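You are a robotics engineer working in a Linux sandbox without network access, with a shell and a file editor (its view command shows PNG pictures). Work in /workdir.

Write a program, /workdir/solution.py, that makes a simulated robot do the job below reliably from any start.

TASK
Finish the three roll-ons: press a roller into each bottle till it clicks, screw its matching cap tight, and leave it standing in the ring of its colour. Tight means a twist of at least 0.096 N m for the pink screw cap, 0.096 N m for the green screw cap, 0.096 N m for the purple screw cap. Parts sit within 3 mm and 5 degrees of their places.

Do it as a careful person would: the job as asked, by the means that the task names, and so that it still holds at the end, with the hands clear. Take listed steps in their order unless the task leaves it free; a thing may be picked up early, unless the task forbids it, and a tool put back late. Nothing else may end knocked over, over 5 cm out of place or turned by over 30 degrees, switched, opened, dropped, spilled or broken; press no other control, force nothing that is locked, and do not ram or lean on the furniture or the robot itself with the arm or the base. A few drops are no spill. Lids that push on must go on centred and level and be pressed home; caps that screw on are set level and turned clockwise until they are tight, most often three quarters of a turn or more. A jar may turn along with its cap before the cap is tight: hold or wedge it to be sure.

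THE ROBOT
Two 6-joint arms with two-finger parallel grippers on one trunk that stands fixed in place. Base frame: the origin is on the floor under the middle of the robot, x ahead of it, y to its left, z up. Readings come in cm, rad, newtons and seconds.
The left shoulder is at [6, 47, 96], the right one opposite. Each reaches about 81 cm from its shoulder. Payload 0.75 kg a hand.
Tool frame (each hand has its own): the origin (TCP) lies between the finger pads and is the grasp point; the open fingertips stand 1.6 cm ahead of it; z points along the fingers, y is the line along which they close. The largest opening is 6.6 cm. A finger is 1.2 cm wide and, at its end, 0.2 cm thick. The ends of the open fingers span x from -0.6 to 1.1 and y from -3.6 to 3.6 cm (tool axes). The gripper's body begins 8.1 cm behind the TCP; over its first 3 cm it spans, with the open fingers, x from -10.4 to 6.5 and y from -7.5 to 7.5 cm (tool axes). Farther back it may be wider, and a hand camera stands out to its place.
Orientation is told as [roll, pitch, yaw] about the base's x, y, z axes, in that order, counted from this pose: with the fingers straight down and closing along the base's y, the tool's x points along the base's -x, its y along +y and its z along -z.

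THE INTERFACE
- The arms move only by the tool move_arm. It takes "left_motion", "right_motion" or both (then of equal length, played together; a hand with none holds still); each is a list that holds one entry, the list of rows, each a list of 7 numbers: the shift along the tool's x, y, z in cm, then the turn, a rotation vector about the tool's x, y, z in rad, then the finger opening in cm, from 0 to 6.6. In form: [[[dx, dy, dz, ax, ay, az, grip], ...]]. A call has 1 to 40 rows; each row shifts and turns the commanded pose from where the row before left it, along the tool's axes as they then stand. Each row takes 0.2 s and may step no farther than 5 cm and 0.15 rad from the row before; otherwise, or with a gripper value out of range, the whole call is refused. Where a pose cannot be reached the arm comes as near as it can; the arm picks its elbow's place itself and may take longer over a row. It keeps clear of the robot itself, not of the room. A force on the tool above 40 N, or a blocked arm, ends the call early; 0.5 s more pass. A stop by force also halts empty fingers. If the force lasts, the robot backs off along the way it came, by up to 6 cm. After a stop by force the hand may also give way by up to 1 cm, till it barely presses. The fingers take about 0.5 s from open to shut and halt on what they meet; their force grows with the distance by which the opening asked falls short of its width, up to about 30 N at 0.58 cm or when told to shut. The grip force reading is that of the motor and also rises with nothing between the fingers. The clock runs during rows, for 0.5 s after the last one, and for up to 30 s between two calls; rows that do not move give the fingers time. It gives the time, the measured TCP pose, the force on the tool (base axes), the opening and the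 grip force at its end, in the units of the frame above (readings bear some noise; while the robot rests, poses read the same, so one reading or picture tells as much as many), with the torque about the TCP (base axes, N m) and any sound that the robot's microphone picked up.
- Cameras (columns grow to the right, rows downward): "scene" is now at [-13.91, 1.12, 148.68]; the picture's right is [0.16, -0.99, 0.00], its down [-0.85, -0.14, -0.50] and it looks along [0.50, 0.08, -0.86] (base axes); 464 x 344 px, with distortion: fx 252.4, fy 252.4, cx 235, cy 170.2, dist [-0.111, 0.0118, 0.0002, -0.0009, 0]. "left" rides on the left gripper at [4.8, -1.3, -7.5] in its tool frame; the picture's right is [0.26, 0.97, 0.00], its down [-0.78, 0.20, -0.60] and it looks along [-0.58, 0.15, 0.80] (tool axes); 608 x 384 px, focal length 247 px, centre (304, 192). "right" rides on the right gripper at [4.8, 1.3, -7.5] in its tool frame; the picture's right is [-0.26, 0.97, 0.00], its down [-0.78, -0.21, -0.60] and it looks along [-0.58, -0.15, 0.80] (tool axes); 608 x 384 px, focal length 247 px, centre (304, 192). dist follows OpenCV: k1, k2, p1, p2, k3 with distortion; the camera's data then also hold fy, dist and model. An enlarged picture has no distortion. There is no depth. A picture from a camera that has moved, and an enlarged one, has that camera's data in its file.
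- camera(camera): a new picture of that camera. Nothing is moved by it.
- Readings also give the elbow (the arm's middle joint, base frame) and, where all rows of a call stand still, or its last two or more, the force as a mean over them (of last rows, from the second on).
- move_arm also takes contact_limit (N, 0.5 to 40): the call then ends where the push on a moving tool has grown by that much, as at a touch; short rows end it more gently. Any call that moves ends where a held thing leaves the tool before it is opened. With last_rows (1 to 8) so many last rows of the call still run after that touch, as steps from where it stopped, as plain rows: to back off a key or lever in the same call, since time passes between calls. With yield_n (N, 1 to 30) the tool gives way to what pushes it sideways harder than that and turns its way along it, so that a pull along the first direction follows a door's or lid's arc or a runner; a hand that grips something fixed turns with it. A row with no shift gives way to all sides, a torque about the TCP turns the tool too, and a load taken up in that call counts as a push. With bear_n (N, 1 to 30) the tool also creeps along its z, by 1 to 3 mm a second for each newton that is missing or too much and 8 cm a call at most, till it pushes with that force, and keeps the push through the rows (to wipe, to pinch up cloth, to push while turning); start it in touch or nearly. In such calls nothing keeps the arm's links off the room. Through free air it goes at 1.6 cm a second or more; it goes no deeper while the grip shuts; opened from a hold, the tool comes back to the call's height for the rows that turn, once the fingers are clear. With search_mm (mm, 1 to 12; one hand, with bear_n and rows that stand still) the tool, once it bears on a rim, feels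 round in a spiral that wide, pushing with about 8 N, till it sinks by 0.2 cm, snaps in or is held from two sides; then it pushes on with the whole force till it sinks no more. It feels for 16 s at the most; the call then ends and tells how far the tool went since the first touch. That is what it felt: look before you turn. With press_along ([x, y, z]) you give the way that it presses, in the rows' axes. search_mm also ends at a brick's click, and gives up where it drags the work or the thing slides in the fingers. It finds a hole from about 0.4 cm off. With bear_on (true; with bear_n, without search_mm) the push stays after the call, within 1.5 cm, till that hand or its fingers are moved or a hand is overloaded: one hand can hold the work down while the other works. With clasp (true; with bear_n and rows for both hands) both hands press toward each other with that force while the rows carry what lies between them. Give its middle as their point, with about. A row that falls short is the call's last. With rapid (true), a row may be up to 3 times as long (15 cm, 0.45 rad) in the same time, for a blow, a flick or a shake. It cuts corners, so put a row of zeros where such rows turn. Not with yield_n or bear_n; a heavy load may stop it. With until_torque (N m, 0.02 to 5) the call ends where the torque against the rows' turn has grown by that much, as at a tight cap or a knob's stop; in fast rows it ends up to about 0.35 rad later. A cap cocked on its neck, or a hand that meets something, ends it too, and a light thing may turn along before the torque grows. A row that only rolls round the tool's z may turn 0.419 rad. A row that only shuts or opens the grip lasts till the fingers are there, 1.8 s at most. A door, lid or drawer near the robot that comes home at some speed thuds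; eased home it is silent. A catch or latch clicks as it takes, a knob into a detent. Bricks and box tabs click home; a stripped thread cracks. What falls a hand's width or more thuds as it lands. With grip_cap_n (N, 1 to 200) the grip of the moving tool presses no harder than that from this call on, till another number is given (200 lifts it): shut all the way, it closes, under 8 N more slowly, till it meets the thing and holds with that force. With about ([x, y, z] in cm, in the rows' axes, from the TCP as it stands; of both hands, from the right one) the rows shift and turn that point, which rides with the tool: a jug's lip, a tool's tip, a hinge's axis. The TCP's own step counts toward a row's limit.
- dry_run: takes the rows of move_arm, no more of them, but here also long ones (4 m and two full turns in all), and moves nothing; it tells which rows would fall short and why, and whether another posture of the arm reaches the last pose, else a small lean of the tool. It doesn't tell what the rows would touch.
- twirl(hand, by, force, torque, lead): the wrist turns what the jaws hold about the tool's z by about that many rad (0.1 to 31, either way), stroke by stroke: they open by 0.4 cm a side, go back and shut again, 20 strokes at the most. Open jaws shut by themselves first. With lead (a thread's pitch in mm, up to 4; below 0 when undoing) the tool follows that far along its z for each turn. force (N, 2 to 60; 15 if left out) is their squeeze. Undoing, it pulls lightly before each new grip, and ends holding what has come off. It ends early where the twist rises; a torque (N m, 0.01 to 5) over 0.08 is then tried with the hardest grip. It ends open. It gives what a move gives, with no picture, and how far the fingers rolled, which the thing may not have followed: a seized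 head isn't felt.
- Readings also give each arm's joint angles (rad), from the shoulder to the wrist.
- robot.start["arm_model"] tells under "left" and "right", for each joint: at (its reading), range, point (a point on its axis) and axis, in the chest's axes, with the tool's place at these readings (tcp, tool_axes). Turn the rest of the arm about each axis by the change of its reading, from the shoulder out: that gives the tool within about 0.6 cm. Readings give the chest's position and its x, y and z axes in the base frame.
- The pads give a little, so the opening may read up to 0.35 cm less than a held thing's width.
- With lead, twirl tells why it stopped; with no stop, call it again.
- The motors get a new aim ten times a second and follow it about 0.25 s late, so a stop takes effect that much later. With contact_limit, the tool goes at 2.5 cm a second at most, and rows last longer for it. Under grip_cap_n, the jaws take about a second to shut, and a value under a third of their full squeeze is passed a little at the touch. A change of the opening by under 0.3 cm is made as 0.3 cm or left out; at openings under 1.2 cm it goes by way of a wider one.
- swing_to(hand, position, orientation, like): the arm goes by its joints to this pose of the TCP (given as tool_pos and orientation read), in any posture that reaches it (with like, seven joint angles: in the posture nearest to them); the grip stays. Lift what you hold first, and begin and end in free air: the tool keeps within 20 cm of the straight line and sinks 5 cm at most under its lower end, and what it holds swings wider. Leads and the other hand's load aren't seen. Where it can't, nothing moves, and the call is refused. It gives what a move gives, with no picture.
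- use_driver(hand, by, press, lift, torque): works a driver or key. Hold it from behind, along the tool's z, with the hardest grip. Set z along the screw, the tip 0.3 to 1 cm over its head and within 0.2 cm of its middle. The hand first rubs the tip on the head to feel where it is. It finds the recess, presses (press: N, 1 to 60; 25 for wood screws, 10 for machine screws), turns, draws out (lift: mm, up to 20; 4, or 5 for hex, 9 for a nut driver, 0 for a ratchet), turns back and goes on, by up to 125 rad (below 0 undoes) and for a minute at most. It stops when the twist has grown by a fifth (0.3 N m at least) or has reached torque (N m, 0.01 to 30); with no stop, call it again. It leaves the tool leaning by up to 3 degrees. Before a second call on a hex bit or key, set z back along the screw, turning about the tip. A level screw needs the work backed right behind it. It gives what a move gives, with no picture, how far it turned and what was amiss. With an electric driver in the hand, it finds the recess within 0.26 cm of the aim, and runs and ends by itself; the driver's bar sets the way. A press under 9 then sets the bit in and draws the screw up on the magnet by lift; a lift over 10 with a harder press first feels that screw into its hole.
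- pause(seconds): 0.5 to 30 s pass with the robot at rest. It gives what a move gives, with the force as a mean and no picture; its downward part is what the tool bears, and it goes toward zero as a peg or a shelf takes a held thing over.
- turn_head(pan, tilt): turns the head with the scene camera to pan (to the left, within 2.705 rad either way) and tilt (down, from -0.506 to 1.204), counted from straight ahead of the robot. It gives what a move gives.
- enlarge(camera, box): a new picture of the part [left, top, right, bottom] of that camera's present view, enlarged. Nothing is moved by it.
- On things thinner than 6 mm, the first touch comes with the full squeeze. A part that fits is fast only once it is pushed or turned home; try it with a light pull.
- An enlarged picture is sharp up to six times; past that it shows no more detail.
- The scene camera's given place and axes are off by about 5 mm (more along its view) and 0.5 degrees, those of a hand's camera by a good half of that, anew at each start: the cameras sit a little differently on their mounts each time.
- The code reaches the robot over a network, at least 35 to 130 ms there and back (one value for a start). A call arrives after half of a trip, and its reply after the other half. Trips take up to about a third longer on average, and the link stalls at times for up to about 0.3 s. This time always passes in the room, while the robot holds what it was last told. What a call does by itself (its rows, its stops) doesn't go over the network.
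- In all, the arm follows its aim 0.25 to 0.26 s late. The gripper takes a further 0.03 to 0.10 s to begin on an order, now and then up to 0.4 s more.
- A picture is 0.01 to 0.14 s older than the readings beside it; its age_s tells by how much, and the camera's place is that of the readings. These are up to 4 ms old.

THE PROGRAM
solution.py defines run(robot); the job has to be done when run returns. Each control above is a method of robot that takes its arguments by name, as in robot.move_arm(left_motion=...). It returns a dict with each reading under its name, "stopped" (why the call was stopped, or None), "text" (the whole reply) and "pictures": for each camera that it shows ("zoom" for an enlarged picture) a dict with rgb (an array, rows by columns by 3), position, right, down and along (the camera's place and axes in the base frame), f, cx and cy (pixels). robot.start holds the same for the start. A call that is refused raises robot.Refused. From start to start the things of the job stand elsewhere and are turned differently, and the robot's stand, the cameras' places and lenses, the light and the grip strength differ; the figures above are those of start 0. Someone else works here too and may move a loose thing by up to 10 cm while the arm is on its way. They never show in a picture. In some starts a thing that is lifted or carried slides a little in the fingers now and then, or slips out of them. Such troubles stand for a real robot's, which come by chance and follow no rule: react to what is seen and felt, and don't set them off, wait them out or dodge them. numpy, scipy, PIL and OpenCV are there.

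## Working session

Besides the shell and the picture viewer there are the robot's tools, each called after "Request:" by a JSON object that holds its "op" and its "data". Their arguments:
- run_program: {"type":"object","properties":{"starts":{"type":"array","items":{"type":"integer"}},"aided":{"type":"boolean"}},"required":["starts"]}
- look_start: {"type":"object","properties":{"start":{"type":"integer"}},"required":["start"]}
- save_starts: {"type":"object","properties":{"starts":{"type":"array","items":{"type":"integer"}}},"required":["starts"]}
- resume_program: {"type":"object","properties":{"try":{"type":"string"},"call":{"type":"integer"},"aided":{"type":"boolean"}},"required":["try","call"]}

Start 0 reads:
time_s: 0.0
left_tool_pos: [32.79, 13.29, 99.4]
left_orientation: [0.009, 0.007, 0.0]
left_force: [0.8, -0.4, 0.2]
left_wrist_torque: [0.05, 0.02, 0.05]
left_opening: 6.6
left_grasp_force: 0.0
left_joint angles: [0.899, 0.264, 0.0, 1.442, 0.0, 1.449, 0.897]
left_elbow: [14.49, 36.4, 123.41]
right_tool_pos: [32.94, -71.46, 102.86]
right_orientation: [0.023, 0.026, -0.002]
right_force: [-0.2, -0.2, -0.1]
right_wrist_torque: [-0.01, 0.01, -0.02]
right_opening: 6.6
right_grasp_force: 0.2
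right_joint angles: [-0.737, 0.042, 0.0, 1.625, -0.002, 1.51, -0.737]
right_elbow: [11.29, -51.81, 125.69]
chest position: [-0.01, -0.01, 95.99]
chest axes: [[1.0, 0.0, 0.0], [0.0, 1.0, 0.0], [0.0, 0.0, 1.0]]
head pan, tilt: [0.162, 1.042]
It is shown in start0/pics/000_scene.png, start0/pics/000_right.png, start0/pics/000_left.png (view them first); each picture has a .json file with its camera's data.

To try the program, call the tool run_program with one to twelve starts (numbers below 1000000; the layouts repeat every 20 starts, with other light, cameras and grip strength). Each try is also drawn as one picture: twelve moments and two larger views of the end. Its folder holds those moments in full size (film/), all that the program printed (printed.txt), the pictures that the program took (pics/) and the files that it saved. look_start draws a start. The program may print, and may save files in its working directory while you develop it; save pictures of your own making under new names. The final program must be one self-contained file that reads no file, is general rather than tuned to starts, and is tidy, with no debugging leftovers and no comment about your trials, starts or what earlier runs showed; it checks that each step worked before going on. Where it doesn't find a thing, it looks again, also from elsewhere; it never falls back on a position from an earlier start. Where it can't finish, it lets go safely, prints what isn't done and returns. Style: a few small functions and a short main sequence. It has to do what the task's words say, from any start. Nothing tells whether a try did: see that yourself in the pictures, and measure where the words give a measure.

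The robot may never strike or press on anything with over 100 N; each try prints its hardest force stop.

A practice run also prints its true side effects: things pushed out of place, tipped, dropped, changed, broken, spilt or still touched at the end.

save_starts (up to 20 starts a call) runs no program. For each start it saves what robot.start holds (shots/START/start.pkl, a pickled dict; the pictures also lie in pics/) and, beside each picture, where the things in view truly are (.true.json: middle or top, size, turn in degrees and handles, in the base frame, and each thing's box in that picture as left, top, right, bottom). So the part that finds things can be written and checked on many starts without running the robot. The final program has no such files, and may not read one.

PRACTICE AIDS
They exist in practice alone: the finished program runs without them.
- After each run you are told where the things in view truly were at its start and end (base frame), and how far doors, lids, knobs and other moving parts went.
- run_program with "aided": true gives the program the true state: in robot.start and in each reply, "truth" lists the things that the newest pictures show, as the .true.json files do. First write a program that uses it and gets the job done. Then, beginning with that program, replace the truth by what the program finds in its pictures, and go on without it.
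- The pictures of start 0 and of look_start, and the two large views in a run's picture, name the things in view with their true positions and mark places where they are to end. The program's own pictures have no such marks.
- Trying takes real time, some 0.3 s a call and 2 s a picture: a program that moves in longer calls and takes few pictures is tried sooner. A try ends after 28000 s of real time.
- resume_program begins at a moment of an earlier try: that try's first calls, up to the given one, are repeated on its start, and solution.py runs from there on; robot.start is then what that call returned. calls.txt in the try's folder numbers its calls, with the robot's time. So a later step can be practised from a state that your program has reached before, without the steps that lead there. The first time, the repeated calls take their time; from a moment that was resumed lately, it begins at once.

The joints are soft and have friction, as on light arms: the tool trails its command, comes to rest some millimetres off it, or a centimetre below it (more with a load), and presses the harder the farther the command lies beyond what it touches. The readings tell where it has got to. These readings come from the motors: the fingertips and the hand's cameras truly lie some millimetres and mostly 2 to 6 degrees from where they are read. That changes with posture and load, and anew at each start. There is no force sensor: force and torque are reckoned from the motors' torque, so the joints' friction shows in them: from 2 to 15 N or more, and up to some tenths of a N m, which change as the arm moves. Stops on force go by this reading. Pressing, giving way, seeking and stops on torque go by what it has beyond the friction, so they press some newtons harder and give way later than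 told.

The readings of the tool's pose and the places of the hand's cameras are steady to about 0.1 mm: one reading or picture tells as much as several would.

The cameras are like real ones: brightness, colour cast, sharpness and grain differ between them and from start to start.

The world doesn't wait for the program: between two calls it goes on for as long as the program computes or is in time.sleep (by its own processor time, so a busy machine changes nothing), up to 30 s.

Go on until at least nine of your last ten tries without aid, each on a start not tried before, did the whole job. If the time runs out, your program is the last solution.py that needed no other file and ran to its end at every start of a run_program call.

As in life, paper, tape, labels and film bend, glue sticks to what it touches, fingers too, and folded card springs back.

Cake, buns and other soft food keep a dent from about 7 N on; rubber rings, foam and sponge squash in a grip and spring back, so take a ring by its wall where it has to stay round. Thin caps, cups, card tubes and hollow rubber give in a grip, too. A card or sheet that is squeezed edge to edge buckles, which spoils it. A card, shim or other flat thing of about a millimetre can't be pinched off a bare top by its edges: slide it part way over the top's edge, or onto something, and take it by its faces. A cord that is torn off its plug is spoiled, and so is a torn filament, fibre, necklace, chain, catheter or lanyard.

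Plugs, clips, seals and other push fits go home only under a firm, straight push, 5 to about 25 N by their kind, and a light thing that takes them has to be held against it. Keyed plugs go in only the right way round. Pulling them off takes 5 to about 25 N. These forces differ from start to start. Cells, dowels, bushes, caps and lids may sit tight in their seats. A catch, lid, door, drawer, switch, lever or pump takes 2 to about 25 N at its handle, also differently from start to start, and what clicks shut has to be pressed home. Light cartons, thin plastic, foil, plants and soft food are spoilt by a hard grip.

```bash
cd /workdir; ls -laR . | head -50; for f in start0/pics/*.json; do echo $f; cat $f; echo; done; nproc; free -g; python3 -c "import cv2, numpy, scipy, sys; print(cv2.__version__, numpy.__version__, scipy.__version__, sys.version)"
```

```text
.:
total 16
drwxr-xr-x  4 agent agent 4096 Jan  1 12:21 .
drwxr-xr-x 22 root  root  4096 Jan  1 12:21 ..
drwxr-xr-x  2 agent agent 4096 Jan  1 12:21 pics
drwxr-xr-x  3 agent agent 4096 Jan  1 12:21 start0

./pics:
total 8
drwxr-xr-x 2 agent agent 4096 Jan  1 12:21 .
drwxr-xr-x 4 agent agent 4096 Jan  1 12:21 ..

./start0:
total 12
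drwxr-xr-x 3 agent agent 4096 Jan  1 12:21 .
drwxr-xr-x 4 agent agent 4096 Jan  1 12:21 ..
drwxr-xr-x 2 agent agent 4096 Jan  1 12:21 pics

./start0/pics:
total 916
drwxr-xr-x 2 agent agent   4096 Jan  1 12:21 .
drwxr-xr-x 3 agent agent   4096 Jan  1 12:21 ..
-rw-r--r-- 1 agent agent    193 Jan  1  1970 000_left.json
-rw-r--r-- 1 agent agent 358657 Jan  1  1970 000_left.png
-rw-r--r-- 1 agent agent    198 Jan  1  1970 000_right.json
-rw-r--r-- 1 agent agent 290938 Jan  1  1970 000_right.png
-rw-r--r-- 1 agent agent    274 Jan  1  1970 000_scene.json
-rw-r--r-- 1 agent agent 260637 Jan  1  1970 000_scene.png
start0/pics/000_left.json
{"position": [28.0, 12.01, 106.88], "right": [-0.2546, 0.967, 0.0101], "down": [0.7811, 0.1995, 0.5918], "along": [0.5702, 0.1586, -0.806], "f": 247.4, "cx": 304.0, "cy": 192.0, "age_s": 0.109}
start0/pics/000_right.json
{"position": [28.38, -70.31, 110.49], "right": [0.2587, 0.9659, 0.0142], "down": [0.7912, -0.2203, 0.5705], "along": [0.5541, -0.1363, -0.8212], "f": 247.4, "cx": 304.0, "cy": 192.0, "age_s": 0.106}
start0/pics/000_scene.json
{"position": [-13.91, 1.12, 148.68], "right": [0.1617, -0.9868, 0.0], "down": [-0.8523, -0.1396, -0.5041], "along": [0.4975, 0.0815, -0.8636], "f": 252.4, "cx": 235.0, "cy": 170.2, "fy": 252.4, "dist": [-0.111, 0.0118, 0.0002, -0.0009, 0], "model": "radial", "age_s": 0.125}
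2
               total        used        free      shared  buff/cache   available
Mem:               3           0           3           0           0           3
Swap:              0           0           0
4.12.0 2.3.5 1.16.1 3.13.15 (main, Aug  5 2026, 12:25:43) [GCC 15.3.0]
```

View /workdir/start0/pics/000_scene.png

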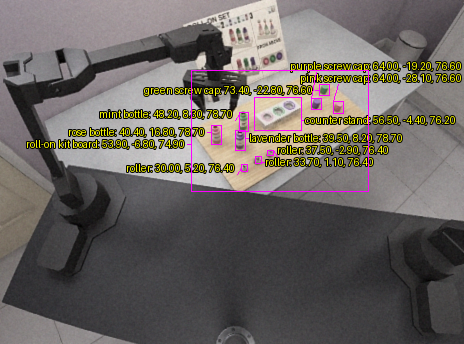

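View /workdir/start0/pics/000_left.png

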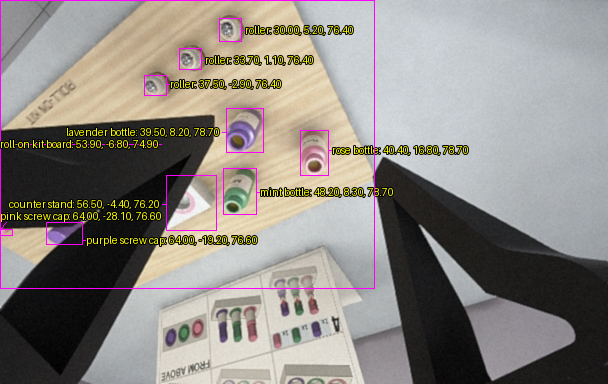

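View /workdir/start0/pics/000_right.png

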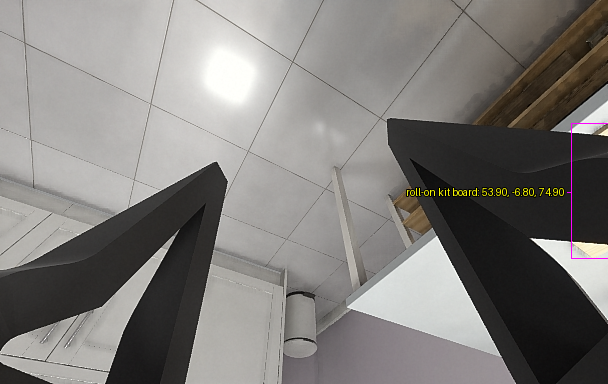

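Request:
{"op": "save_starts", "data": {"starts": [0,1,2,3,4,5,6,7,8,9,10,11,12,13,14,15,16,17,18,19]}}

```text
shots/0: start.pkl, pics/000_scene.true.json, pics/000_right.true.json, pics/000_left.true.json
shots/1: start.pkl, pics/000_scene.true.json, pics/000_right.true.json, pics/000_left.true.json
shots/2: start.pkl, pics/000_scene.true.json, pics/000_right.true.json, pics/000_left.true.json
shots/3: start.pkl, pics/000_scene.true.json, pics/000_right.true.json, pics/000_left.true.json
shots/4: start.pkl, pics/000_scene.true.json, pics/000_right.true.json, pics/000_left.true.json
shots/5: start.pkl, pics/000_scene.true.json, pics/000_right.true.json, pics/000_left.true.json
shots/6: start.pkl, pics/000_scene.true.json, pics/000_right.true.json, pics/000_left.true.json
shots/7: start.pkl, pics/000_scene.true.json, pics/000_right.true.json, pics/000_left.true.json
shots/8: start.pkl, pics/000_scene.true.json, pics/000_right.true.json, pics/000_left.true.json
shots/9: start.pkl, pics/000_scene.true.json, pics/000_right.true.json, pics/000_left.true.json
shots/10: start.pkl, pics/000_scene.true.json, pics/000_right.true.json, pics/000_left.true.json
shots/11: start.pkl, pics/000_scene.true.json, pics/000_right.true.json, pics/000_left.true.json
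shots/12: start.pkl, pics/000_scene.true.json, pics/000_right.true.json, pics/000_left.true.json
shots/13: start.pkl, pics/000_scene.true.json, pics/000_right.true.json, pics/000_left.true.json
shots/14: start.pkl, pics/000_scene.true.json, pics/000_right.true.json, pics/000_left.true.json
shots/15: start.pkl, pics/000_scene.true.json, pics/000_right.true.json, pics/000_left.true.json
shots/16: start.pkl, pics/000_scene.true.json, pics/000_right.true.json, pics/000_left.true.json
shots/17: start.pkl, pics/000_scene.true.json, pics/000_right.true.json, pics/000_left.true.json
shots/18: start.pkl, pics/000_scene.true.json, pics/000_right.true.json, pics/000_left.true.json
shots/19: start.pkl, pics/000_scene.true.json, pics/000_right.true.json, pics/000_left.true.json
```

```bash
cd /workdir; ls shots/0 shots/0/pics; cat shots/0/pics/000_scene.true.json; echo; python3 -c "
import pickle, numpy as np
s=pickle.load(open('shots/0/start.pkl','rb'))
for k,v in s.items():
    if k=='pictures':
        for c,p in v.items(): print(c,{a:(b.shape if a=='rgb' else b) for a,b in p.items()})
    else: print(k,repr(v))
"
```

```text
shots/0:
pics
start.pkl

shots/0/pics:
000_left.json
000_left.png
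000_left.true.json
000_right.json
000_right.png
000_right.true.json
000_scene.json
000_scene.png
000_scene.true.json
{"time_s": 0.0, "things": [{"name": "counter stand", "centre": [56.5, -4.4, 76.2], "size": [17.6, 6.4, 2.6], "yaw": -47.0, "tilt": 0, "foot_top_z": [74.9, 77.5], "box": [254, 97, 301, 130]}, {"name": "rose bottle", "centre": [40.4, 16.8, 78.7], "size": [3.2, 3.2, 7.7], "yaw": -47.0, "tilt": 0, "foot_top_z": [74.9, 82.6], "box": [211, 125, 221, 144]}, {"name": "mint bottle", "centre": [48.2, 8.3, 78.7], "size": [3.2, 3.2, 7.7], "yaw": -47.0, "tilt": 0, "foot_top_z": [74.9, 82.6], "box": [239, 112, 248, 131]}, {"name": "lavender bottle", "centre": [39.5, 8.2, 78.7], "size": [3.2, 3.2, 7.7], "yaw": -47.0, "tilt": 0, "foot_top_z": [74.9, 82.6], "box": [235, 130, 245, 150]}, {"name": "roller", "centre": [30.0, 5.2, 76.4], "size": [2.1, 2.1, 2.5], "yaw": -47.0, "tilt": 0, "foot_top_z": [75.1, 77.6], "box": [241, 164, 247, 171]}, {"name": "pink screw cap", "centre": [64.0, -28.1, 76.6], "size": [2.9, 2.9, 3.5], "yaw": -47.0, "tilt": 0, "foot_top_z": [74.9, 78.4], "box": [333, 101, 343, 113]}, {"name": "roller", "centre": [33.7, 1.1, 76.4], "size": [2.1, 2.1, 2.5], "yaw": -47.0, "tilt": 0, "foot_top_z": [75.1, 77.6], "box": [255, 156, 261, 163]}, {"name": "green screw cap", "centre": [73.4, -22.8, 76.6], "size": [2.9, 2.9, 3.5], "yaw": -47.0, "tilt": 0, "foot_top_z": [74.9, 78.4], "box": [319, 84, 329, 95]}, {"name": "roller", "centre": [37.5, -2.9, 76.4], "size": [2.1, 2.1, 2.5], "yaw": -47.0, "tilt": 0, "foot_top_z": [75.1, 77.6], "box": [267, 150, 273, 155]}, {"name": "purple screw cap", "centre": [64.0, -19.2, 76.6], "size": [2.9, 2.9, 3.5], "yaw": -47.0, "tilt": 0, "foot_top_z": [74.9, 78.4], "box": [311, 98, 321, 109]}, {"name": "roll-on kit board", "centre":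 [53.9, -6.8, 74.9], "size": [64.0, 32.0, 1.8], "yaw": -47.0, "tilt": 0, "foot_top_z": [74.0, 75.8], "box": [191, 70, 368, 191]}]}
stopped None
text 'time_s: 0.0\nleft_tool_pos: [32.79, 13.29, 99.4]\nleft_orientation: [0.009, 0.007, 0.0]\nleft_force: [0.8, -0.4, 0.2]\nleft_wrist_torque: [0.05, 0.02, 0.05]\nleft_opening: 6.6\nleft_grasp_force: 0.0\nleft_joint angles: [0.899, 0.264, 0.0, 1.442, 0.0, 1.449, 0.897]\nleft_elbow: [14.49, 36.4, 123.41]\nright_tool_pos: [32.94, -71.46, 102.86]\nright_orientation: [0.023, 0.026, -0.002]\nright_force: [-0.2, -0.2, -0.1]\nright_wrist_torque: [-0.01, 0.01, -0.02]\nright_opening: 6.6\nright_grasp_force: 0.2\nright_joint angles: [-0.737, 0.042, 0.0, 1.625, -0.002, 1.51, -0.737]\nright_elbow: [11.29, -51.81, 125.69]\nchest position: [-0.01, -0.01, 95.99]\nchest axes: [[1.0, 0.0, 0.0], [0.0, 1.0, 0.0], [0.0, 0.0, 1.0]]\nhead pan, tilt: [0.162, 1.042]'
time_s 0.0
left_tool_pos [32.79, 13.29, 99.4]
left_orientation [0.009, 0.007, 0.0]
left_force [0.8, -0.4, 0.2]
left_wrist_torque [0.05, 0.02, 0.05]
left_opening 6.6
left_grasp_force 0.0
left_joint angles [0.899, 0.264, 0.0, 1.442, 0.0, 1.449, 0.897]
left_elbow [14.49, 36.4, 123.41]
right_tool_pos [32.94, -71.46, 102.86]
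right_orientation [0.023, 0.026, -0.002]
right_force [-0.2, -0.2, -0.1]
right_wrist_torque [-0.01, 0.01, -0.02]
right_opening 6.6
right_grasp_force 0.2
right_joint angles [-0.737, 0.042, 0.0, 1.625, -0.002, 1.51, -0.737]
right_elbow [11.29, -51.81, 125.69]
chest position [-0.01, -0.01, 95.99]
chest axes [[1.0, 0.0, 0.0], [0.0, 1.0, 0.0], [0.0, 0.0, 1.0]]
head pan, tilt [0.162, 1.042]
scene {'position': array([-13.91,   1.12, 148.68]), 'right': array([ 0.1617, -0.9868,  0.    ]), 'down': array([-0.8523, -0.1396, -0.5041]), 'along': array([ 0.4975,  0.0815, -0.8636]), 'f': 252.4, 'cx': 235.0, 'cy': 170.2, 'fy': 252.4, 'dist': array([-0.111 ,  0.0118,  0.0002, -0.0009,  0.    ]), 'model': 'radial', 'age_s': 0.125, 'rgb': (344, 464, 3)}
right {'position': array([ 28.38, -70.31, 110.49]), 'right': array([0.2587, 0.9659, 0.0142]), 'down': array([ 0.7912, -0.2203,  0.5705]), 'along': array([ 0.5541, -0.1363, -0.8212]), 'f': 247.4, 'cx': 304.0, 'cy': 192.0, 'age_s': 0.106, 'rgb': (384, 608, 3)}
left {'position': array([ 28.  ,  12.01, 106.88]), 'right': array([-0.2546,  0.967 ,  0.0101]), 'down': array([0.7811, 0.1995, 0.5918]), 'along': array([ 0.5702,  0.1586, -0.806 ]), 'f': 247.4, 'cx': 304.0, 'cy': 192.0, 'age_s': 0.109, 'rgb': (384, 608, 3)}
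arm_model {'left': {'at': [0.89884, 0.26424, 0.0, 1.44164, 0.00035, 1.44793, 0.8971], 'range': [[-3.05433, 3.05433], [-1.81514, 1.22173], [0.0, 0.0], [0.03491, 3.10669], [-3.05433, 3.05433], [-1.8326, 2.19911], [-3.05433, 3.05433]], 'point': [[6.0, 47.0, -4.8], [6.0, 47.0, 0.0], [6.0, 47.0, 0.0], [14.45, 36.37, 27.4], [26.79, 20.86, 24.71], [32.96, 13.11, 23.36], [32.88, 13.2, 12.89]], 'axis': [[0.0, 0.0, -1.0], [0.7826, 0.6225, 0.0], [0.0, 0.0, 0.0], [0.7826, 0.6225, 0.0], [-0.6168, 0.7755, 0.1347], [0.7826, 0.6225, -0.0003], [0.0078, -0.0094, 0.9999]], 'slides': [False, False, False, False, False, False, False], 'tcp': [32.81, 13.29, 3.39], 'tool_axes': [[-1.0, 0.0008, 0.007], [0.0009, 1.0, 0.0093], [-0.007, 0.0094, -0.9999]]}, 'right': {'at': [-0.73653, 0.04224, 0.0, 1.62543, -0.00105, 1.50971, -0.73566], 'range': [[-3.05433, 3.05433], [-1.81514, 1.22173], [0.0, 0.0], [0.03491, 3.10669], [-3.05433, 3.05433], [-1.8326, 2.19911], [-3.05433, 3.05433]], 'point': [[6.0, -47.0, -4.81], [6.0, -47.0, 0.0], [6.0, -47.0, 0.0], [11.35, -51.85, 29.72], [26.09, -65.22, 27.79], [33.47, -71.91, 26.82], [33.18, -71.66, 16.35]], 'axis': [[0.0, 0.0, 1.0], [0.6717, 0.7408, 0.0], [0.0, 0.0, 0.0], [0.6717, 0.7408, 0.0], [0.7373, -0.6686, -0.0968], [0.6717, 0.7408, -0.001], [-0.0272, 0.0233, -0.9994]], 'slides': [False, False, False, False, False, False, False], 'tcp': [32.93, -71.44, 6.86], 'tool_axes': [[-0.9997, 0.0013, 0.0264], [0.0019, 0.9997, 0.0233], [-0.0264, 0.0233, -0.9994]]}}
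```

```bash
cd /workdir; mkdir -p tmp; python3 -c "
import pickle, numpy as np, cv2
ims=[]
for i in range(20):
    s=pickle.load(open(f'shots/{i}/start.pkl','rb'))
    im=s['pictures']['scene']['rgb'].copy()
    print(i,im.shape, s['left_tool_pos'], s['right_tool_pos'], s['pictures']['scene']['position'], s['pictures']['scene']['f'], s.get('head pan, tilt'), s['chest position'])
    im=cv2.resize(im,(464,344))
    cv2.putText(im,str(i),(5,25),0,0.8,(255,255,0),2)
    ims.append(im)
for k in range(2):
    sub=ims[k*12:(k+1)*12]
    while len(sub)%4: sub.append(np.zeros_like(ims[0]))
    m=np.vstack([np.hstack(sub[r*4:r*4+4]) for r in range(len(sub)//4)])
    cv2.imwrite(f'tmp/m{k}.png',m[:,:,::-1])
"
```

```text
0 (344, 464, 3) [32.79, 13.29, 99.4] [32.94, -71.46, 102.86] [-13.91   1.12 148.68] 252.4 [0.162, 1.042] [-0.01, -0.01, 95.99]
1 (344, 464, 3) [38.11, 17.22, 99.06] [32.29, -72.19, 104.1] [-12.73  -2.82 150.77] 226.2 [-0.34, 0.771] [-0.02, 0.01, 95.99]
2 (344, 464, 3) [32.9, 13.13, 103.94] [32.29, -71.71, 95.38] [-1.325e+01 -2.000e-02  1.493e+02] 264.5 [-0.003, 0.955] [0.0, -0.01, 96.0]
3 (344, 464, 3) [26.31, 12.26, 107.45] [33.1, -71.4, 105.32] [-13.95  -0.92 148.62] 225.9 [-0.136, 1.052] [0.01, 0.01, 96.01]
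4 (344, 464, 3) [33.57, 11.2, 99.52] [41.11, -23.0, 101.59] [-13.73  -0.71 148.81] 248.6 [-0.101, 1.025] [-0.02, -0.0, 96.0]
5 (344, 464, 3) [36.9, 19.65, 103.22] [32.43, -72.07, 106.19] [-13.01  -1.98 149.96] 243.0 [-0.253, 0.871] [-0.01, -0.02, 95.98]
6 (344, 464, 3) [26.85, 11.06, 107.73] [32.67, -71.89, 106.41] [-13.89   0.98 148.68] 229.6 [0.141, 1.042] [0.0, -0.01, 96.01]
7 (344, 464, 3) [32.7, 13.65, 104.91] [32.29, -14.6, 105.2] [-13.6   -0.57 148.93] 242.2 [-0.08, 1.005] [-0.01, 0.0, 95.99]
8 (344, 464, 3) [37.12, 19.23, 103.38] [33.15, -71.08, 102.09] [-12.58  -1.86 150.57] 244.8 [-0.225, 0.794] [-0.01, -0.01, 96.0]
9 (344, 464, 3) [33.0, 12.91, 104.67] [32.87, -13.19, 104.47] [-13.12   0.89 149.55] 271.4 [0.117, 0.923] [-0.01, 0.0, 96.0]
10 (344, 464, 3) [37.7, 18.1, 98.74] [32.34, -72.13, 104.26] [-14.29  -2.26 148.6 ] 237.9 [-0.34, 1.054] [0.02, -0.0, 96.0]
11 (344, 464, 3) [32.39, 14.4, 106.27] [33.48, -70.95, 105.77] [-12.58  -0.72 150.28] 275.0 [-0.089, 0.831] [-0.0, 0.01, 96.0]
12 (344, 464, 3) [32.29, 14.56, 102.54] [38.14, -17.05, 96.67] [-13.64   1.27 149.  ] 273.3 [0.178, 0.997] [0.0, 0.0, 96.0]
13 (344, 464, 3) [38.0, 17.36, 96.64] [33.51, -70.7, 101.73] [-13.53  -1.79 149.25] 238.9 [-0.246, 0.963] [-0.0, 0.01, 96.0]
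14 (344, 464, 3) [32.22, 14.69, 100.77] [32.12, -72.27, 104.2] [-13.38   1.44 149.33] 250.0 [0.194, 0.953] [-0.01, -0.0, 95.99]
15 (344, 464, 3) [32.1, 14.88, 104.18] [32.65, -71.49, 98.07] [-12.33   0.31 150.65] 248.7 [0.037, 0.785] [-0.02, -0.0, 95.99]
16 (344, 464, 3) [33.56, 11.26, 99.41] [32.16, -72.45, 106.47] [-12.35   0.67 150.65] 251.4 [0.08, 0.787] [-0.01, 0.01, 96.01]
17 (344, 464, 3) [38.99, 15.01, 96.61] [38.35, -16.58, 96.73] [-12.66  -2.33 150.63] 239.4 [-0.283, 0.789] [0.0, 0.0, 95.99]
18 (344, 464, 3) [31.27, 16.69, 106.36] [32.44, -14.24, 105.51] [-12.75  -2.17 150.42] 255.6 [-0.267, 0.813] [0.01, 0.0, 95.99]
19 (344, 464, 3) [27.4, 9.54, 106.51] [32.22, -72.2, 102.71] [-13.65  -0.97 148.93] 267.4 [-0.136, 1.007] [-0.01, 0.0, 95.99]
```

View /workdir/tmp/m0.png

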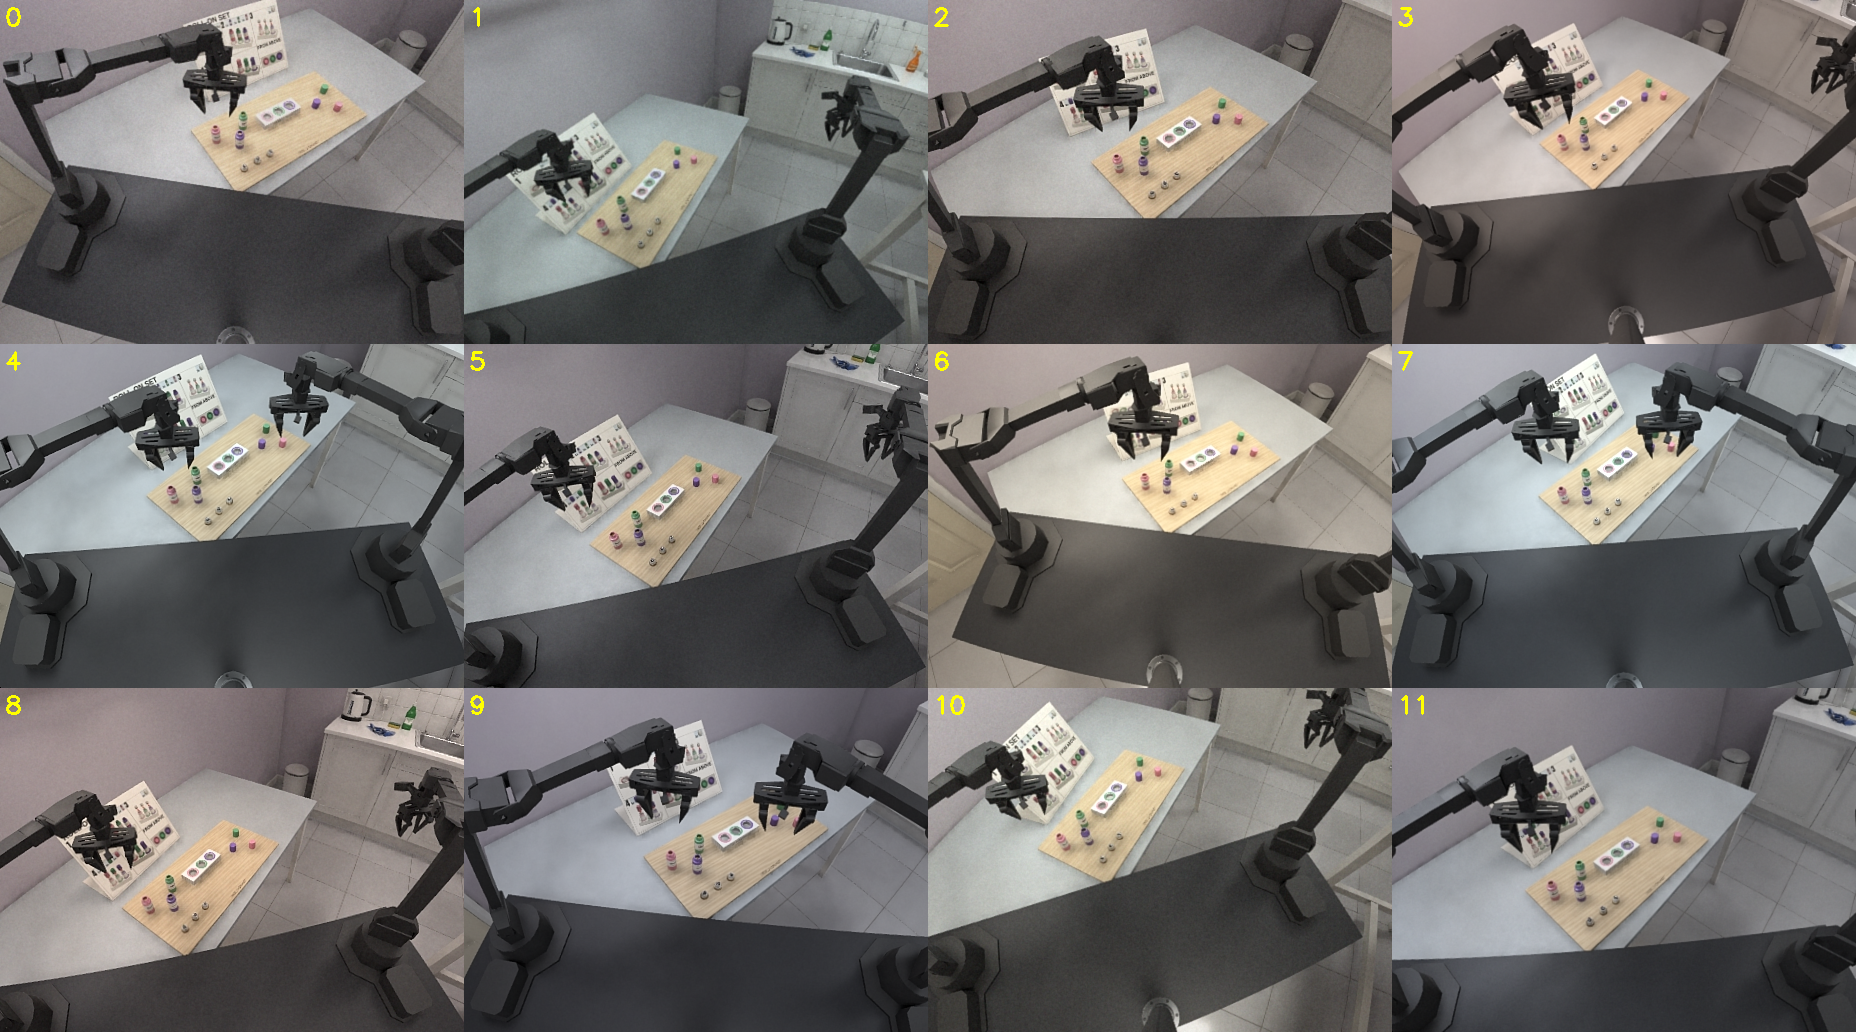

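View /workdir/tmp/m1.png

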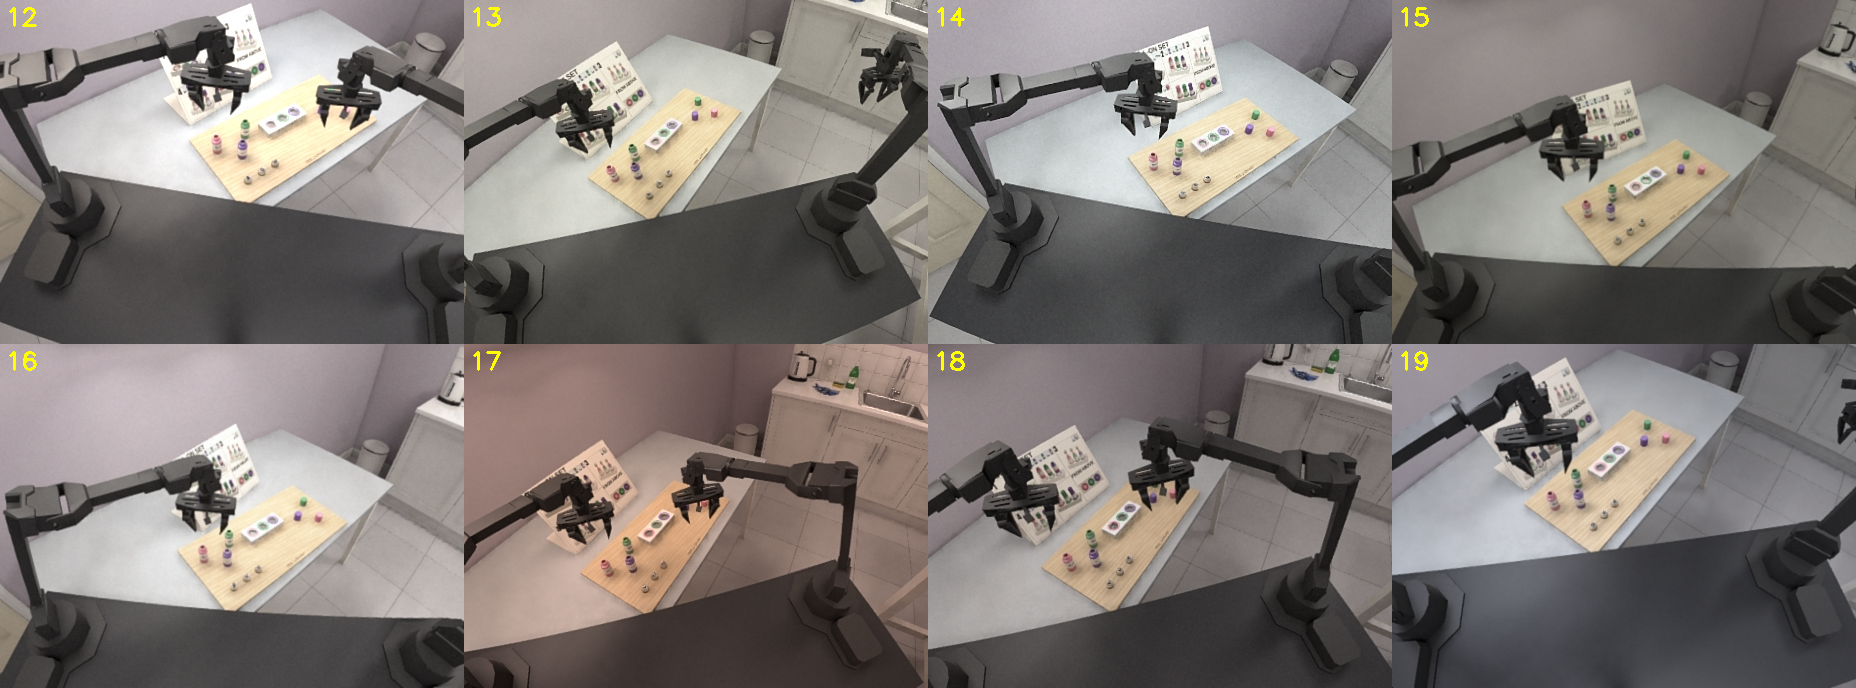

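```bash
cd /workdir; python3 -c "
import json, numpy as np
for i in range(20):
    T={}
    L=[]
    for c in ['scene','left','right']:
        t=json.load(open(f'shots/{i}/pics/000_{c}.true.json'))['things']
        for x in t:
            k=(x['name'],tuple(x['centre']))
            T[k]=x
    b=[x for x in T.values() if 'board' in x['name']][0]
    a=np.radians(b['yaw']); R=np.array([[np.cos(a),np.sin(a)],[-np.sin(a),np.cos(a)]])
    print(i,'board',b['centre'],b['size'],b['yaw'],b['foot_top_z'])
    for x in sorted(T.values(),key=lambda x:x['name']):
        if x is b: continue
        if i<4 or 'stand' in x['name']: print('     ',x['name'],x['centre'],np.round(R@(np.array(x['centre'][:2])-b['centre'][:2]),1),x['size'],x['yaw'],x['foot_top_z'])
"
```

```text
0 board [53.9, -6.8, 74.9] [64.0, 32.0, 1.8] -47.0 [74.0, 75.8]
      counter stand [56.5, -4.4, 76.2] [0.  3.5] [17.6, 6.4, 2.6] -47.0 [74.9, 77.5]
      green screw cap [73.4, -22.8, 76.6] [25.   3.3] [2.9, 2.9, 3.5] -47.0 [74.9, 78.4]
      lavender bottle [39.5, 8.2, 78.7] [-20.8  -0.3] [3.2, 3.2, 7.7] -47.0 [74.9, 82.6]
      mint bottle [48.2, 8.3, 78.7] [-14.9   6.1] [3.2, 3.2, 7.7] -47.0 [74.9, 82.6]
      pink screw cap [64.0, -28.1, 76.6] [22.5 -7.1] [2.9, 2.9, 3.5] -47.0 [74.9, 78.4]
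      purple screw cap [64.0, -19.2, 76.6] [16.  -1.1] [2.9, 2.9, 3.5] -47.0 [74.9, 78.4]
      roller [30.0, 5.2, 76.4] [-25.1  -9.3] [2.1, 2.1, 2.5] -47.0 [75.1, 77.6]
      roller [33.7, 1.1, 76.4] [-19.6  -9.4] [2.1, 2.1, 2.5] -47.0 [75.1, 77.6]
      roller [37.5, -2.9, 76.4] [-14.   -9.3] [2.1, 2.1, 2.5] -47.0 [75.1, 77.6]
      rose bottle [40.4, 16.8, 78.7] [-26.5   6.2] [3.2, 3.2, 7.7] -47.0 [74.9, 82.6]
1 board [54.0, -7.5, 74.9] [64.0, 32.0, 1.8] -45.0 [74.0, 75.8]
      counter stand [56.5, -5.1, 76.2] [0.1 3.5] [17.6, 6.4, 2.6] -45.0 [74.9, 77.5]
      green screw cap [74.2, -22.7, 76.6] [25.   3.5] [2.9, 2.9, 3.5] -45.0 [74.9, 78.4]
      lavender bottle [38.9, 6.7, 78.7] [-20.7  -0.6] [3.2, 3.2, 7.7] -45.0 [74.9, 82.6]
      mint bottle [47.6, 7.3, 78.7] [-15.    5.9] [3.2, 3.2, 7.7] -45.0 [74.9, 82.6]
      pink screw cap [65.1, -28.4, 76.6] [22.6 -6.9] [2.9, 2.9, 3.5] -45.0 [74.9, 78.4]
      purple screw cap [64.7, -19.5, 76.6] [16.1 -0.9] [2.9, 2.9, 3.5] -45.0 [74.9, 78.4]
      roll-on leaflet [64.7, 22.4, 87.3] [-13.6  28.7] [42.0, 19.3, 26.5] -45.0 [74.0, 100.5]
      roller [29.6, 3.3, 76.4] [-24.9  -9.6] [2.1, 2.1, 2.5] -45.0 [75.1, 77.6]
      roller [37.4, -4.4, 76.4] [-13.9  -9.5] [2.1, 2.1, 2.5] -45.0 [75.1, 77.6]
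      rose bottle [39.4, 15.4, 78.7] [-26.5   5.9] [3.2, 3.2, 7.7] -45.0 [74.9, 82.6]
2 board [53.4, -7.6, 74.9] [64.0, 32.0, 1.8] -48.0 [74.0, 75.8]
      counter stand [56.0, -5.2, 76.2] [-0.   3.5] [17.6, 6.4, 2.6] -48.0 [74.9, 77.5]
      green screw cap [72.8, -23.7, 76.6] [24.9  3.6] [2.9, 2.9, 3.5] -48.0 [74.9, 78.4]
      lavender bottle [39.1, 7.5, 78.7] [-20.8  -0.5] [3.2, 3.2, 7.7] -48.0 [74.9, 82.6]
      mint bottle [47.8, 7.6, 78.7] [-15.   6.] [3.2, 3.2, 7.7] -48.0 [74.9, 82.6]
      pink screw cap [63.4, -28.9, 76.6] [22.5 -6.8] [2.9, 2.9, 3.5] -48.0 [74.9, 78.4]
      purple screw cap [63.4, -20.1, 76.6] [16.  -0.9] [2.9, 2.9, 3.5] -48.0 [74.9, 78.4]
      roller [29.6, 4.5, 76.4] [-24.9  -9.6] [2.1, 2.1, 2.5] -48.0 [75.1, 77.6]
      roller [33.3, 0.5, 76.4] [-19.5  -9.5] [2.1, 2.1, 2.5] -48.0 [75.1, 77.6]
      roller [37.0, -3.6, 76.4] [-13.9  -9.5] [2.1, 2.1, 2.5] -48.0 [75.1, 77.6]
      rose bottle [40.0, 16.1, 78.7] [-26.6   5.9] [3.2, 3.2, 7.7] -48.0 [74.9, 82.6]Traceback (most recent call last):
  File "<string>", line 11, in <module>
    b=[x for x in T.values() if 'board' in x['name']][0]
      ~~~~~~~~~~~~~~~~~~~~~~~~~~~~~~~~~~~~~~~~~~~~~~~^^^
IndexError: list index out of range
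```

```bash
cd /workdir; python3 -c "
import json, numpy as np
for i in range(20):
    T={}
    for c in ['scene','left','right']:
        t=json.load(open(f'shots/{i}/pics/000_{c}.true.json'))['things']
        for x in t:
            k=(x['name'],tuple(x['centre']))
            T[k]=x
    print(i,' '.join(f\"{x['name'][:7]}{x['centre'][:2]}\" for x in sorted(T.values(),key=lambda x:x['name'])), [ (x['yaw'],x['foot_top_z']) for x in T.values() if 'stand' in x['name']])
"
cat > solution.py <<'E'
import numpy as np
def run(robot):
    print([m for m in dir(robot) if not m.startswith('_')])
    r=robot.enlarge(camera='scene', box=[190,60,380,200])
    print(r['text']); print({k:(v.shape if k=='rgb' else v) for k,v in r['pictures']['zoom'].items()})
    r=robot.enlarge(camera='scene', box=[200,110,280,175])
    print({k:(v.shape if k=='rgb' else v) for k,v in r['pictures']['zoom'].items()})
    r=robot.enlarge(camera='left', box=[130,0,340,220])
    print({k:(v.shape if k=='rgb' else v) for k,v in r['pictures']['zoom'].items()})
    r=robot.enlarge(camera='left', box=[130,10,250,100])
    r=robot.enlarge(camera='left', box=[210,100,340,220])
    r=robot.move_arm(left_motion=[[[0,4,-1,0,0,0,6.6]]*8])
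    print(r['text']); print(r.keys()); print(r['pictures'].keys())
    r=robot.enlarge(camera='scene', box=[180,0,310,100])
    r=robot.enlarge(camera='scene', box=[245,85,315,140])
    r=robot.enlarge(camera='scene', box=[295,75,355,120])
E
```

```text
0 counter[56.5, -4.4] green s[73.4, -22.8] lavende[39.5, 8.2] mint bo[48.2, 8.3] pink sc[64.0, -28.1] purple [64.0, -19.2] roll-on[53.9, -6.8] roller[30.0, 5.2] roller[33.7, 1.1] roller[37.5, -2.9] rose bo[40.4, 16.8] [(-47.0, [74.9, 77.5])]
1 counter[56.5, -5.1] green s[74.2, -22.7] lavende[38.9, 6.7] mint bo[47.6, 7.3] pink sc[65.1, -28.4] purple [64.7, -19.5] roll-on[54.0, -7.5] roll-on[64.7, 22.4] roller[29.6, 3.3] roller[37.4, -4.4] rose bo[39.4, 15.4] [(-45.0, [74.9, 77.5])]
2 counter[56.0, -5.2] green s[72.8, -23.7] lavende[39.1, 7.5] mint bo[47.8, 7.6] pink sc[63.4, -28.9] purple [63.4, -20.1] roll-on[53.4, -7.6] roller[29.6, 4.5] roller[33.3, 0.5] roller[37.0, -3.6] rose bo[40.0, 16.1] [(-48.0, [74.9, 77.5])]
3 counter[57.3, -4.5] green s[73.9, -23.1] lavende[40.4, 8.4] mint bo[49.1, 8.4] pink sc[64.4, -28.2] purple [64.6, -19.4] roller[30.9, 5.5] roller[34.6, 1.4] rose bo[41.5, 17.0] [(-48.0, [74.9, 77.5])]
4 counter[55.3, -5.0] green s[72.5, -23.1] lavende[38.1, 7.3] mint bo[46.8, 7.6] pink sc[63.2, -28.5] purple [63.1, -19.7] roll-on[52.8, -7.4] roller[28.7, 4.2] roller[32.4, 0.2] roller[36.2, -3.8] rose bo[38.9, 15.9] [(-46.0, [74.9, 77.5])]
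5 counter[57.0, -5.1] green s[74.3, -23.2] lavende[39.7, 7.1] mint bo[48.4, 7.4] pink sc[65.0, -28.7] purple [64.8, -19.8] roll-on[54.5, -7.6] roll-on[71.5, 20.6] roller[30.3, 3.9] roller[34.1, 0.0] roller[37.9, -4.0] rose bo[40.5, 15.7] [(-46.0, [74.9, 77.5])]
6 counter[56.9, -4.8] green s[74.2, -22.7] lavende[39.5, 7.4] mint bo[48.2, 7.8] pink sc[64.9, -28.2] purple [64.7, -19.4] roller[30.1, 4.2] roller[34.0, 0.2] roller[37.8, -3.7] rose bo[40.3, 16.0] [(-46.0, [74.9, 77.5])]
7 counter[56.8, -3.6] green s[73.9, -21.8] lavende[39.6, 8.8] mint bo[48.3, 9.1] pink sc[64.5, -27.2] purple [64.4, -18.3] roll-on[54.2, -6.0] roller[30.2, 5.7] roller[34.0, 1.7] roller[37.7, -2.3] rose bo[40.5, 17.4] [(-47.0, [74.9, 77.5])]
8 counter[56.9, -3.9] green s[73.8, -22.2] lavende[39.8, 8.7] mint bo[48.5, 8.9] pink sc[64.4, -27.5] purple [64.4, -18.7] roll-on[54.3, -6.2] roll-on[70.4, 24.8] roller[30.4, 5.7] roller[34.1, 1.7] roller[37.8, -2.4] rose bo[40.8, 17.3] [(-47.0, [74.9, 77.5])]
9 counter[55.8, -5.1] green s[73.3, -23.0] lavende[38.5, 7.1] mint bo[47.2, 7.4] pink sc[64.0, -28.5] purple [63.8, -19.7] roll-on[53.3, -7.5] roller[29.1, 3.8] roller[32.9, -0.1] roller[36.8, -4.1] rose bo[39.2, 15.7] [(-46.0, [74.9, 77.5])]
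10 counter[57.0, -5.1] green s[74.4, -23.0] lavende[39.6, 7.0] mint bo[48.3, 7.4] pink sc[65.2, -28.5] purple [64.9, -19.7] roll-on[54.5, -7.5] roll-on[76.7, 16.6] roller[30.2, 3.8] roller[34.0, -0.2] roller[37.9, -4.1] rose bo[40.3, 15.7] [(-46.0, [74.9, 77.5])]
11 counter[56.6, -3.8] green s[73.1, -22.5] lavende[39.8, 9.1] mint bo[48.5, 9.1] pink sc[63.6, -27.6] purple [63.8, -18.7] roll-on[53.9, -6.1] roller[30.2, 6.3] roller[33.9, 2.2] roller[37.5, -1.9] rose bo[40.8, 17.7] [(-48.0, [74.9, 77.5])]
12 counter[56.0, -3.4] green s[73.7, -21.1] lavende[38.5, 8.5] mint bo[47.2, 9.0] pink sc[64.5, -26.7] purple [64.1, -17.9] roll-on[53.5, -5.9] roll-on[71.2, 23.5] roller[29.1, 5.1] roller[33.0, 1.2] roller[36.9, -2.7] rose bo[39.0, 17.1] [(-45.0, [74.9, 77.5])]
13 counter[56.6, -3.2] green s[73.6, -21.5] lavende[39.4, 9.3] mint bo[48.2, 9.5] pink sc[64.2, -26.8] purple [64.2, -18.0] roll-on[54.0, -5.6] roll-on[74.2, 20.5] roller[30.0, 6.2] roller[37.5, -1.8] rose bo[40.3, 17.9] [(-47.0, [74.9, 77.5])]
14 counter[56.4, -5.1] green s[74.3, -22.5] lavende[38.7, 6.5] mint bo[47.4, 7.1] pink sc[65.2, -28.3] purple [64.7, -19.5] roll-on[54.0, -7.6] roller[29.4, 3.0] roller[33.4, -0.9] roller[37.3, -4.7] rose bo[39.1, 15.1] [(-44.0, [74.9, 77.5])]
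15 counter[56.3, -4.7] green s[73.2, -23.2] lavende[39.4, 8.0] mint bo[48.1, 8.1] pink sc[63.8, -28.4] purple [63.8, -19.5] roll-on[53.8, -7.1] roller[29.9, 5.0] roller[33.6, 0.9] roller[37.3, -3.1] rose bo[40.3, 16.6] [(-48.0, [74.9, 77.5])]
16 counter[55.9, -5.8] green s[72.9, -24.1] lavende[38.8, 6.7] mint bo[47.5, 6.9] pink sc[63.6, -29.4] purple [63.5, -20.6] roll-on[53.4, -8.2] roller[29.4, 3.7] roller[33.1, -0.3] roller[36.9, -4.4] rose bo[39.7, 15.3] [(-47.0, [74.9, 77.5])]
17 counter[56.7, -4.0] green s[74.3, -21.7] lavende[39.2, 8.0] mint bo[47.9, 8.4] pink sc[65.1, -27.3] purple [64.8, -18.5] roll-on[54.2, -6.4] roll-on[73.9, 22.4] roller[29.8, 4.6] roller[33.7, 0.7] roller[37.6, -3.2] rose bo[39.8, 16.6] [(-45.0, [74.9, 77.5])]
18 counter[57.0, -4.6] green s[74.6, -22.4] lavende[39.5, 7.4] mint bo[48.2, 7.8] pink sc[65.3, -28.0] purple [65.0, -19.2] roll-on[54.5, -7.1] roller[30.2, 4.0] roller[34.1, 0.1] roller[37.9, -3.8] rose bo[40.2, 16.0] [(-45.0, [74.9, 77.5])]
19 counter[57.0, -5.0] green s[74.9, -22.5] lavende[39.4, 6.7] mint bo[48.0, 7.3] pink sc[65.8, -28.2] purple [65.3, -19.4] roller[30.1, 3.2] roller[34.0, -0.7] roller[37.9, -4.5] rose bo[39.8, 15.3] [(-44.0, [74.9, 77.5])]
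```

Request:
{"op": "run_program", "data": {"starts": [0], "aided": true}}

```text
start 0: the program ran to its end; ended at 3 s after 9 calls; force stops 0; side effects: none; picture: runs/002_start0/film.png
truly, at the start (base frame, cm): counter stand middle [56.5, -4.4, 76.2], turned -47.0 degrees; rose bottle middle [40.4, 16.8, 78.7], turned -47.0 degrees; mint bottle middle [48.2, 8.3, 78.7], turned -47.0 degrees; lavender bottle middle [39.5, 8.2, 78.7], turned -47.0 degrees; roller middle [30.0, 5.2, 76.4], turned -47.0 degrees; pink screw cap middle [64.0, -28.1, 76.6], turned -47.0 degrees; roller middle [33.7, 1.1, 76.4], turned -47.0 degrees; green screw cap middle [73.4, -22.8, 76.6], turned -47.0 degrees; roller middle [37.5, -2.9, 76.4], turned -47.0 degrees; purple screw cap middle [64.0, -19.2, 76.6], turned -47.0 degrees; roll-on kit board middle [53.9, -6.8, 74.9], turned -47.0 degrees
truly, at the end (base frame, cm): counter stand middle [56.5, -4.4, 76.2], turned -47.0 degrees; rose bottle middle [40.4, 16.8, 78.7], turned -47.0 degrees; mint bottle middle [48.2, 8.3, 78.7], turned -47.0 degrees; lavender bottle middle [39.5, 8.2, 78.7], turned -47.0 degrees; roller middle [30.0, 5.2, 76.4], turned -47.0 degrees; pink screw cap middle [64.0, -28.1, 76.6], turned -47.0 degrees; roller middle [33.7, 1.1, 76.4], turned -47.0 degrees; green screw cap middle [73.4, -22.8, 76.6], turned -47.0 degrees; roller middle [37.5, -2.9, 76.4], turned -47.0 degrees; purple screw cap middle [64.0, -19.2, 76.6], turned -47.0 degrees
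['Refused', 'start']
2.31 times; it has an f, cx and cy of its own
{'position': array([-13.91,   1.12, 148.68]), 'right': array([ 0.1617, -0.9868,  0.    ]), 'down': array([-0.8523, -0.1396, -0.5041]), 'along': array([ 0.4975,  0.0815, -0.8636]), 'f': 582.6, 'cx': 106.2, 'cy': 273.9, 'age_s': 0.095, 'rgb': (348, 464, 3)}
{'position': array([-13.91,   1.12, 148.68]), 'right': array([ 0.1617, -0.9868,  0.    ]), 'down': array([-0.8523, -0.1396, -0.5041]), 'along': array([ 0.4975,  0.0815, -0.8636]), 'f': 1337.7, 'cx': 204.8, 'cy': 322.4, 'age_s': 0.118, 'rgb': (348, 464, 3)}
{'position': array([ 28.  ,  12.01, 106.88]), 'right': array([-0.2546,  0.967 ,  0.0101]), 'down': array([0.7811, 0.1995, 0.5917]), 'along': array([ 0.5702,  0.1586, -0.806 ]), 'f': 431.8, 'cx': 424.4, 'cy': 335.1, 'age_s': 0.103, 'rgb': (384, 608, 3)}
time_s: 2.7
left_tool_pos: [33.07, 44.94, 106.61]
left_orientation: [-0.002, 0.03, -0.002]
left_force: [1.0, -0.3, -2.7]
left_wrist_torque: [-0.01, -0.17, 0.01]
left_opening: 6.6
left_grasp_force: 0.0
left_joint angles: [0.075, -0.269, 0.0, 1.836, 0.003, 1.604, 0.073]
left_elbow: [3.82, 47.19, 126.5]
right_tool_pos: [32.95, -71.45, 102.85]
right_orientation: [0.021, 0.028, 0.0]
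right_force: [0.8, -1.3, -0.3]
right_wrist_torque: [0.05, -0.01, 0.0]
right_opening: 6.6
right_grasp_force: 0.1
right_joint angles: [-0.735, 0.042, 0.0, 1.625, -0.003, 1.51, -0.735]
right_elbow: [11.4, -51.79, 125.7]
left joints allow a turn about the tool's z of: [2.967, -2.967]
chest position: [-0.01, -0.01, 95.99]
chest axes: [[1.0, 0.0, 0.0], [0.0, 1.0, 0.0], [0.0, 0.0, 1.0]]
head pan, tilt: [0.162, 1.042]
dict_keys(['stopped', 'text', 'time_s', 'left_tool_pos', 'left_orientation', 'left_force', 'left_wrist_torque', 'left_opening', 'left_grasp_force', 'left_joint angles', 'left_elbow', 'right_tool_pos', 'right_orientation', 'right_force', 'right_wrist_torque', 'right_opening', 'right_grasp_force', 'right_joint angles', 'right_elbow', "left joints allow a turn about the tool's z of", 'chest position', 'chest axes', 'head pan, tilt', 'truth', 'pictures'])
dict_keys([])
```

```bash
cd /workdir; ls -R runs/002_start0; cat runs/002_start0/calls.txt; python3 -c "
import cv2,glob,numpy as np
fs=sorted(glob.glob('runs/002_start0/pics/*zoom*.png'))
print(fs)
ims=[cv2.resize(cv2.imread(f),(608,420)) for f in fs]
while len(ims)%3: ims.append(np.zeros_like(ims[0]))
cv2.imwrite('tmp/a.png',np.vstack([np.hstack(ims[i:i+3]) for i in range(0,len(ims),3)]))
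"
```

```text
runs/002_start0:
calls.txt
film
film.png
pics
printed.txt
solution.py

runs/002_start0/film:
00_0s.png
01_0s.png
02_0s.png
03_0s.png
04_0s.png
05_0s.png
06_3s.png
07_3s.png
08_3s.png
09_3s.png
10_3s.png
11_3s.png

runs/002_start0/pics:
000_left.json
000_left.png
000_right.json
000_right.png
000_scene.json
000_scene.png
001_zoom.json
001_zoom.png
002_zoom.json
002_zoom.png
003_zoom.json
003_zoom.png
004_zoom.json
004_zoom.png
005_zoom.json
005_zoom.png
007_zoom.json
007_zoom.png
008_zoom.json
008_zoom.png
009_zoom.json
009_zoom.png
1 0.1 s enlarge
2 0.2 s enlarge
3 0.3 s enlarge
4 0.4 s enlarge
5 0.5 s enlarge
6 2.7 s move_arm
7 2.8 s enlarge
8 2.9 s enlarge
9 3.0 s enlarge
['runs/002_start0/pics/001_zoom.png', 'runs/002_start0/pics/002_zoom.png', 'runs/002_start0/pics/003_zoom.png', 'runs/002_start0/pics/004_zoom.png', 'runs/002_start0/pics/005_zoom.png', 'runs/002_start0/pics/007_zoom.png', 'runs/002_start0/pics/008_zoom.png', 'runs/002_start0/pics/009_zoom.png']
```

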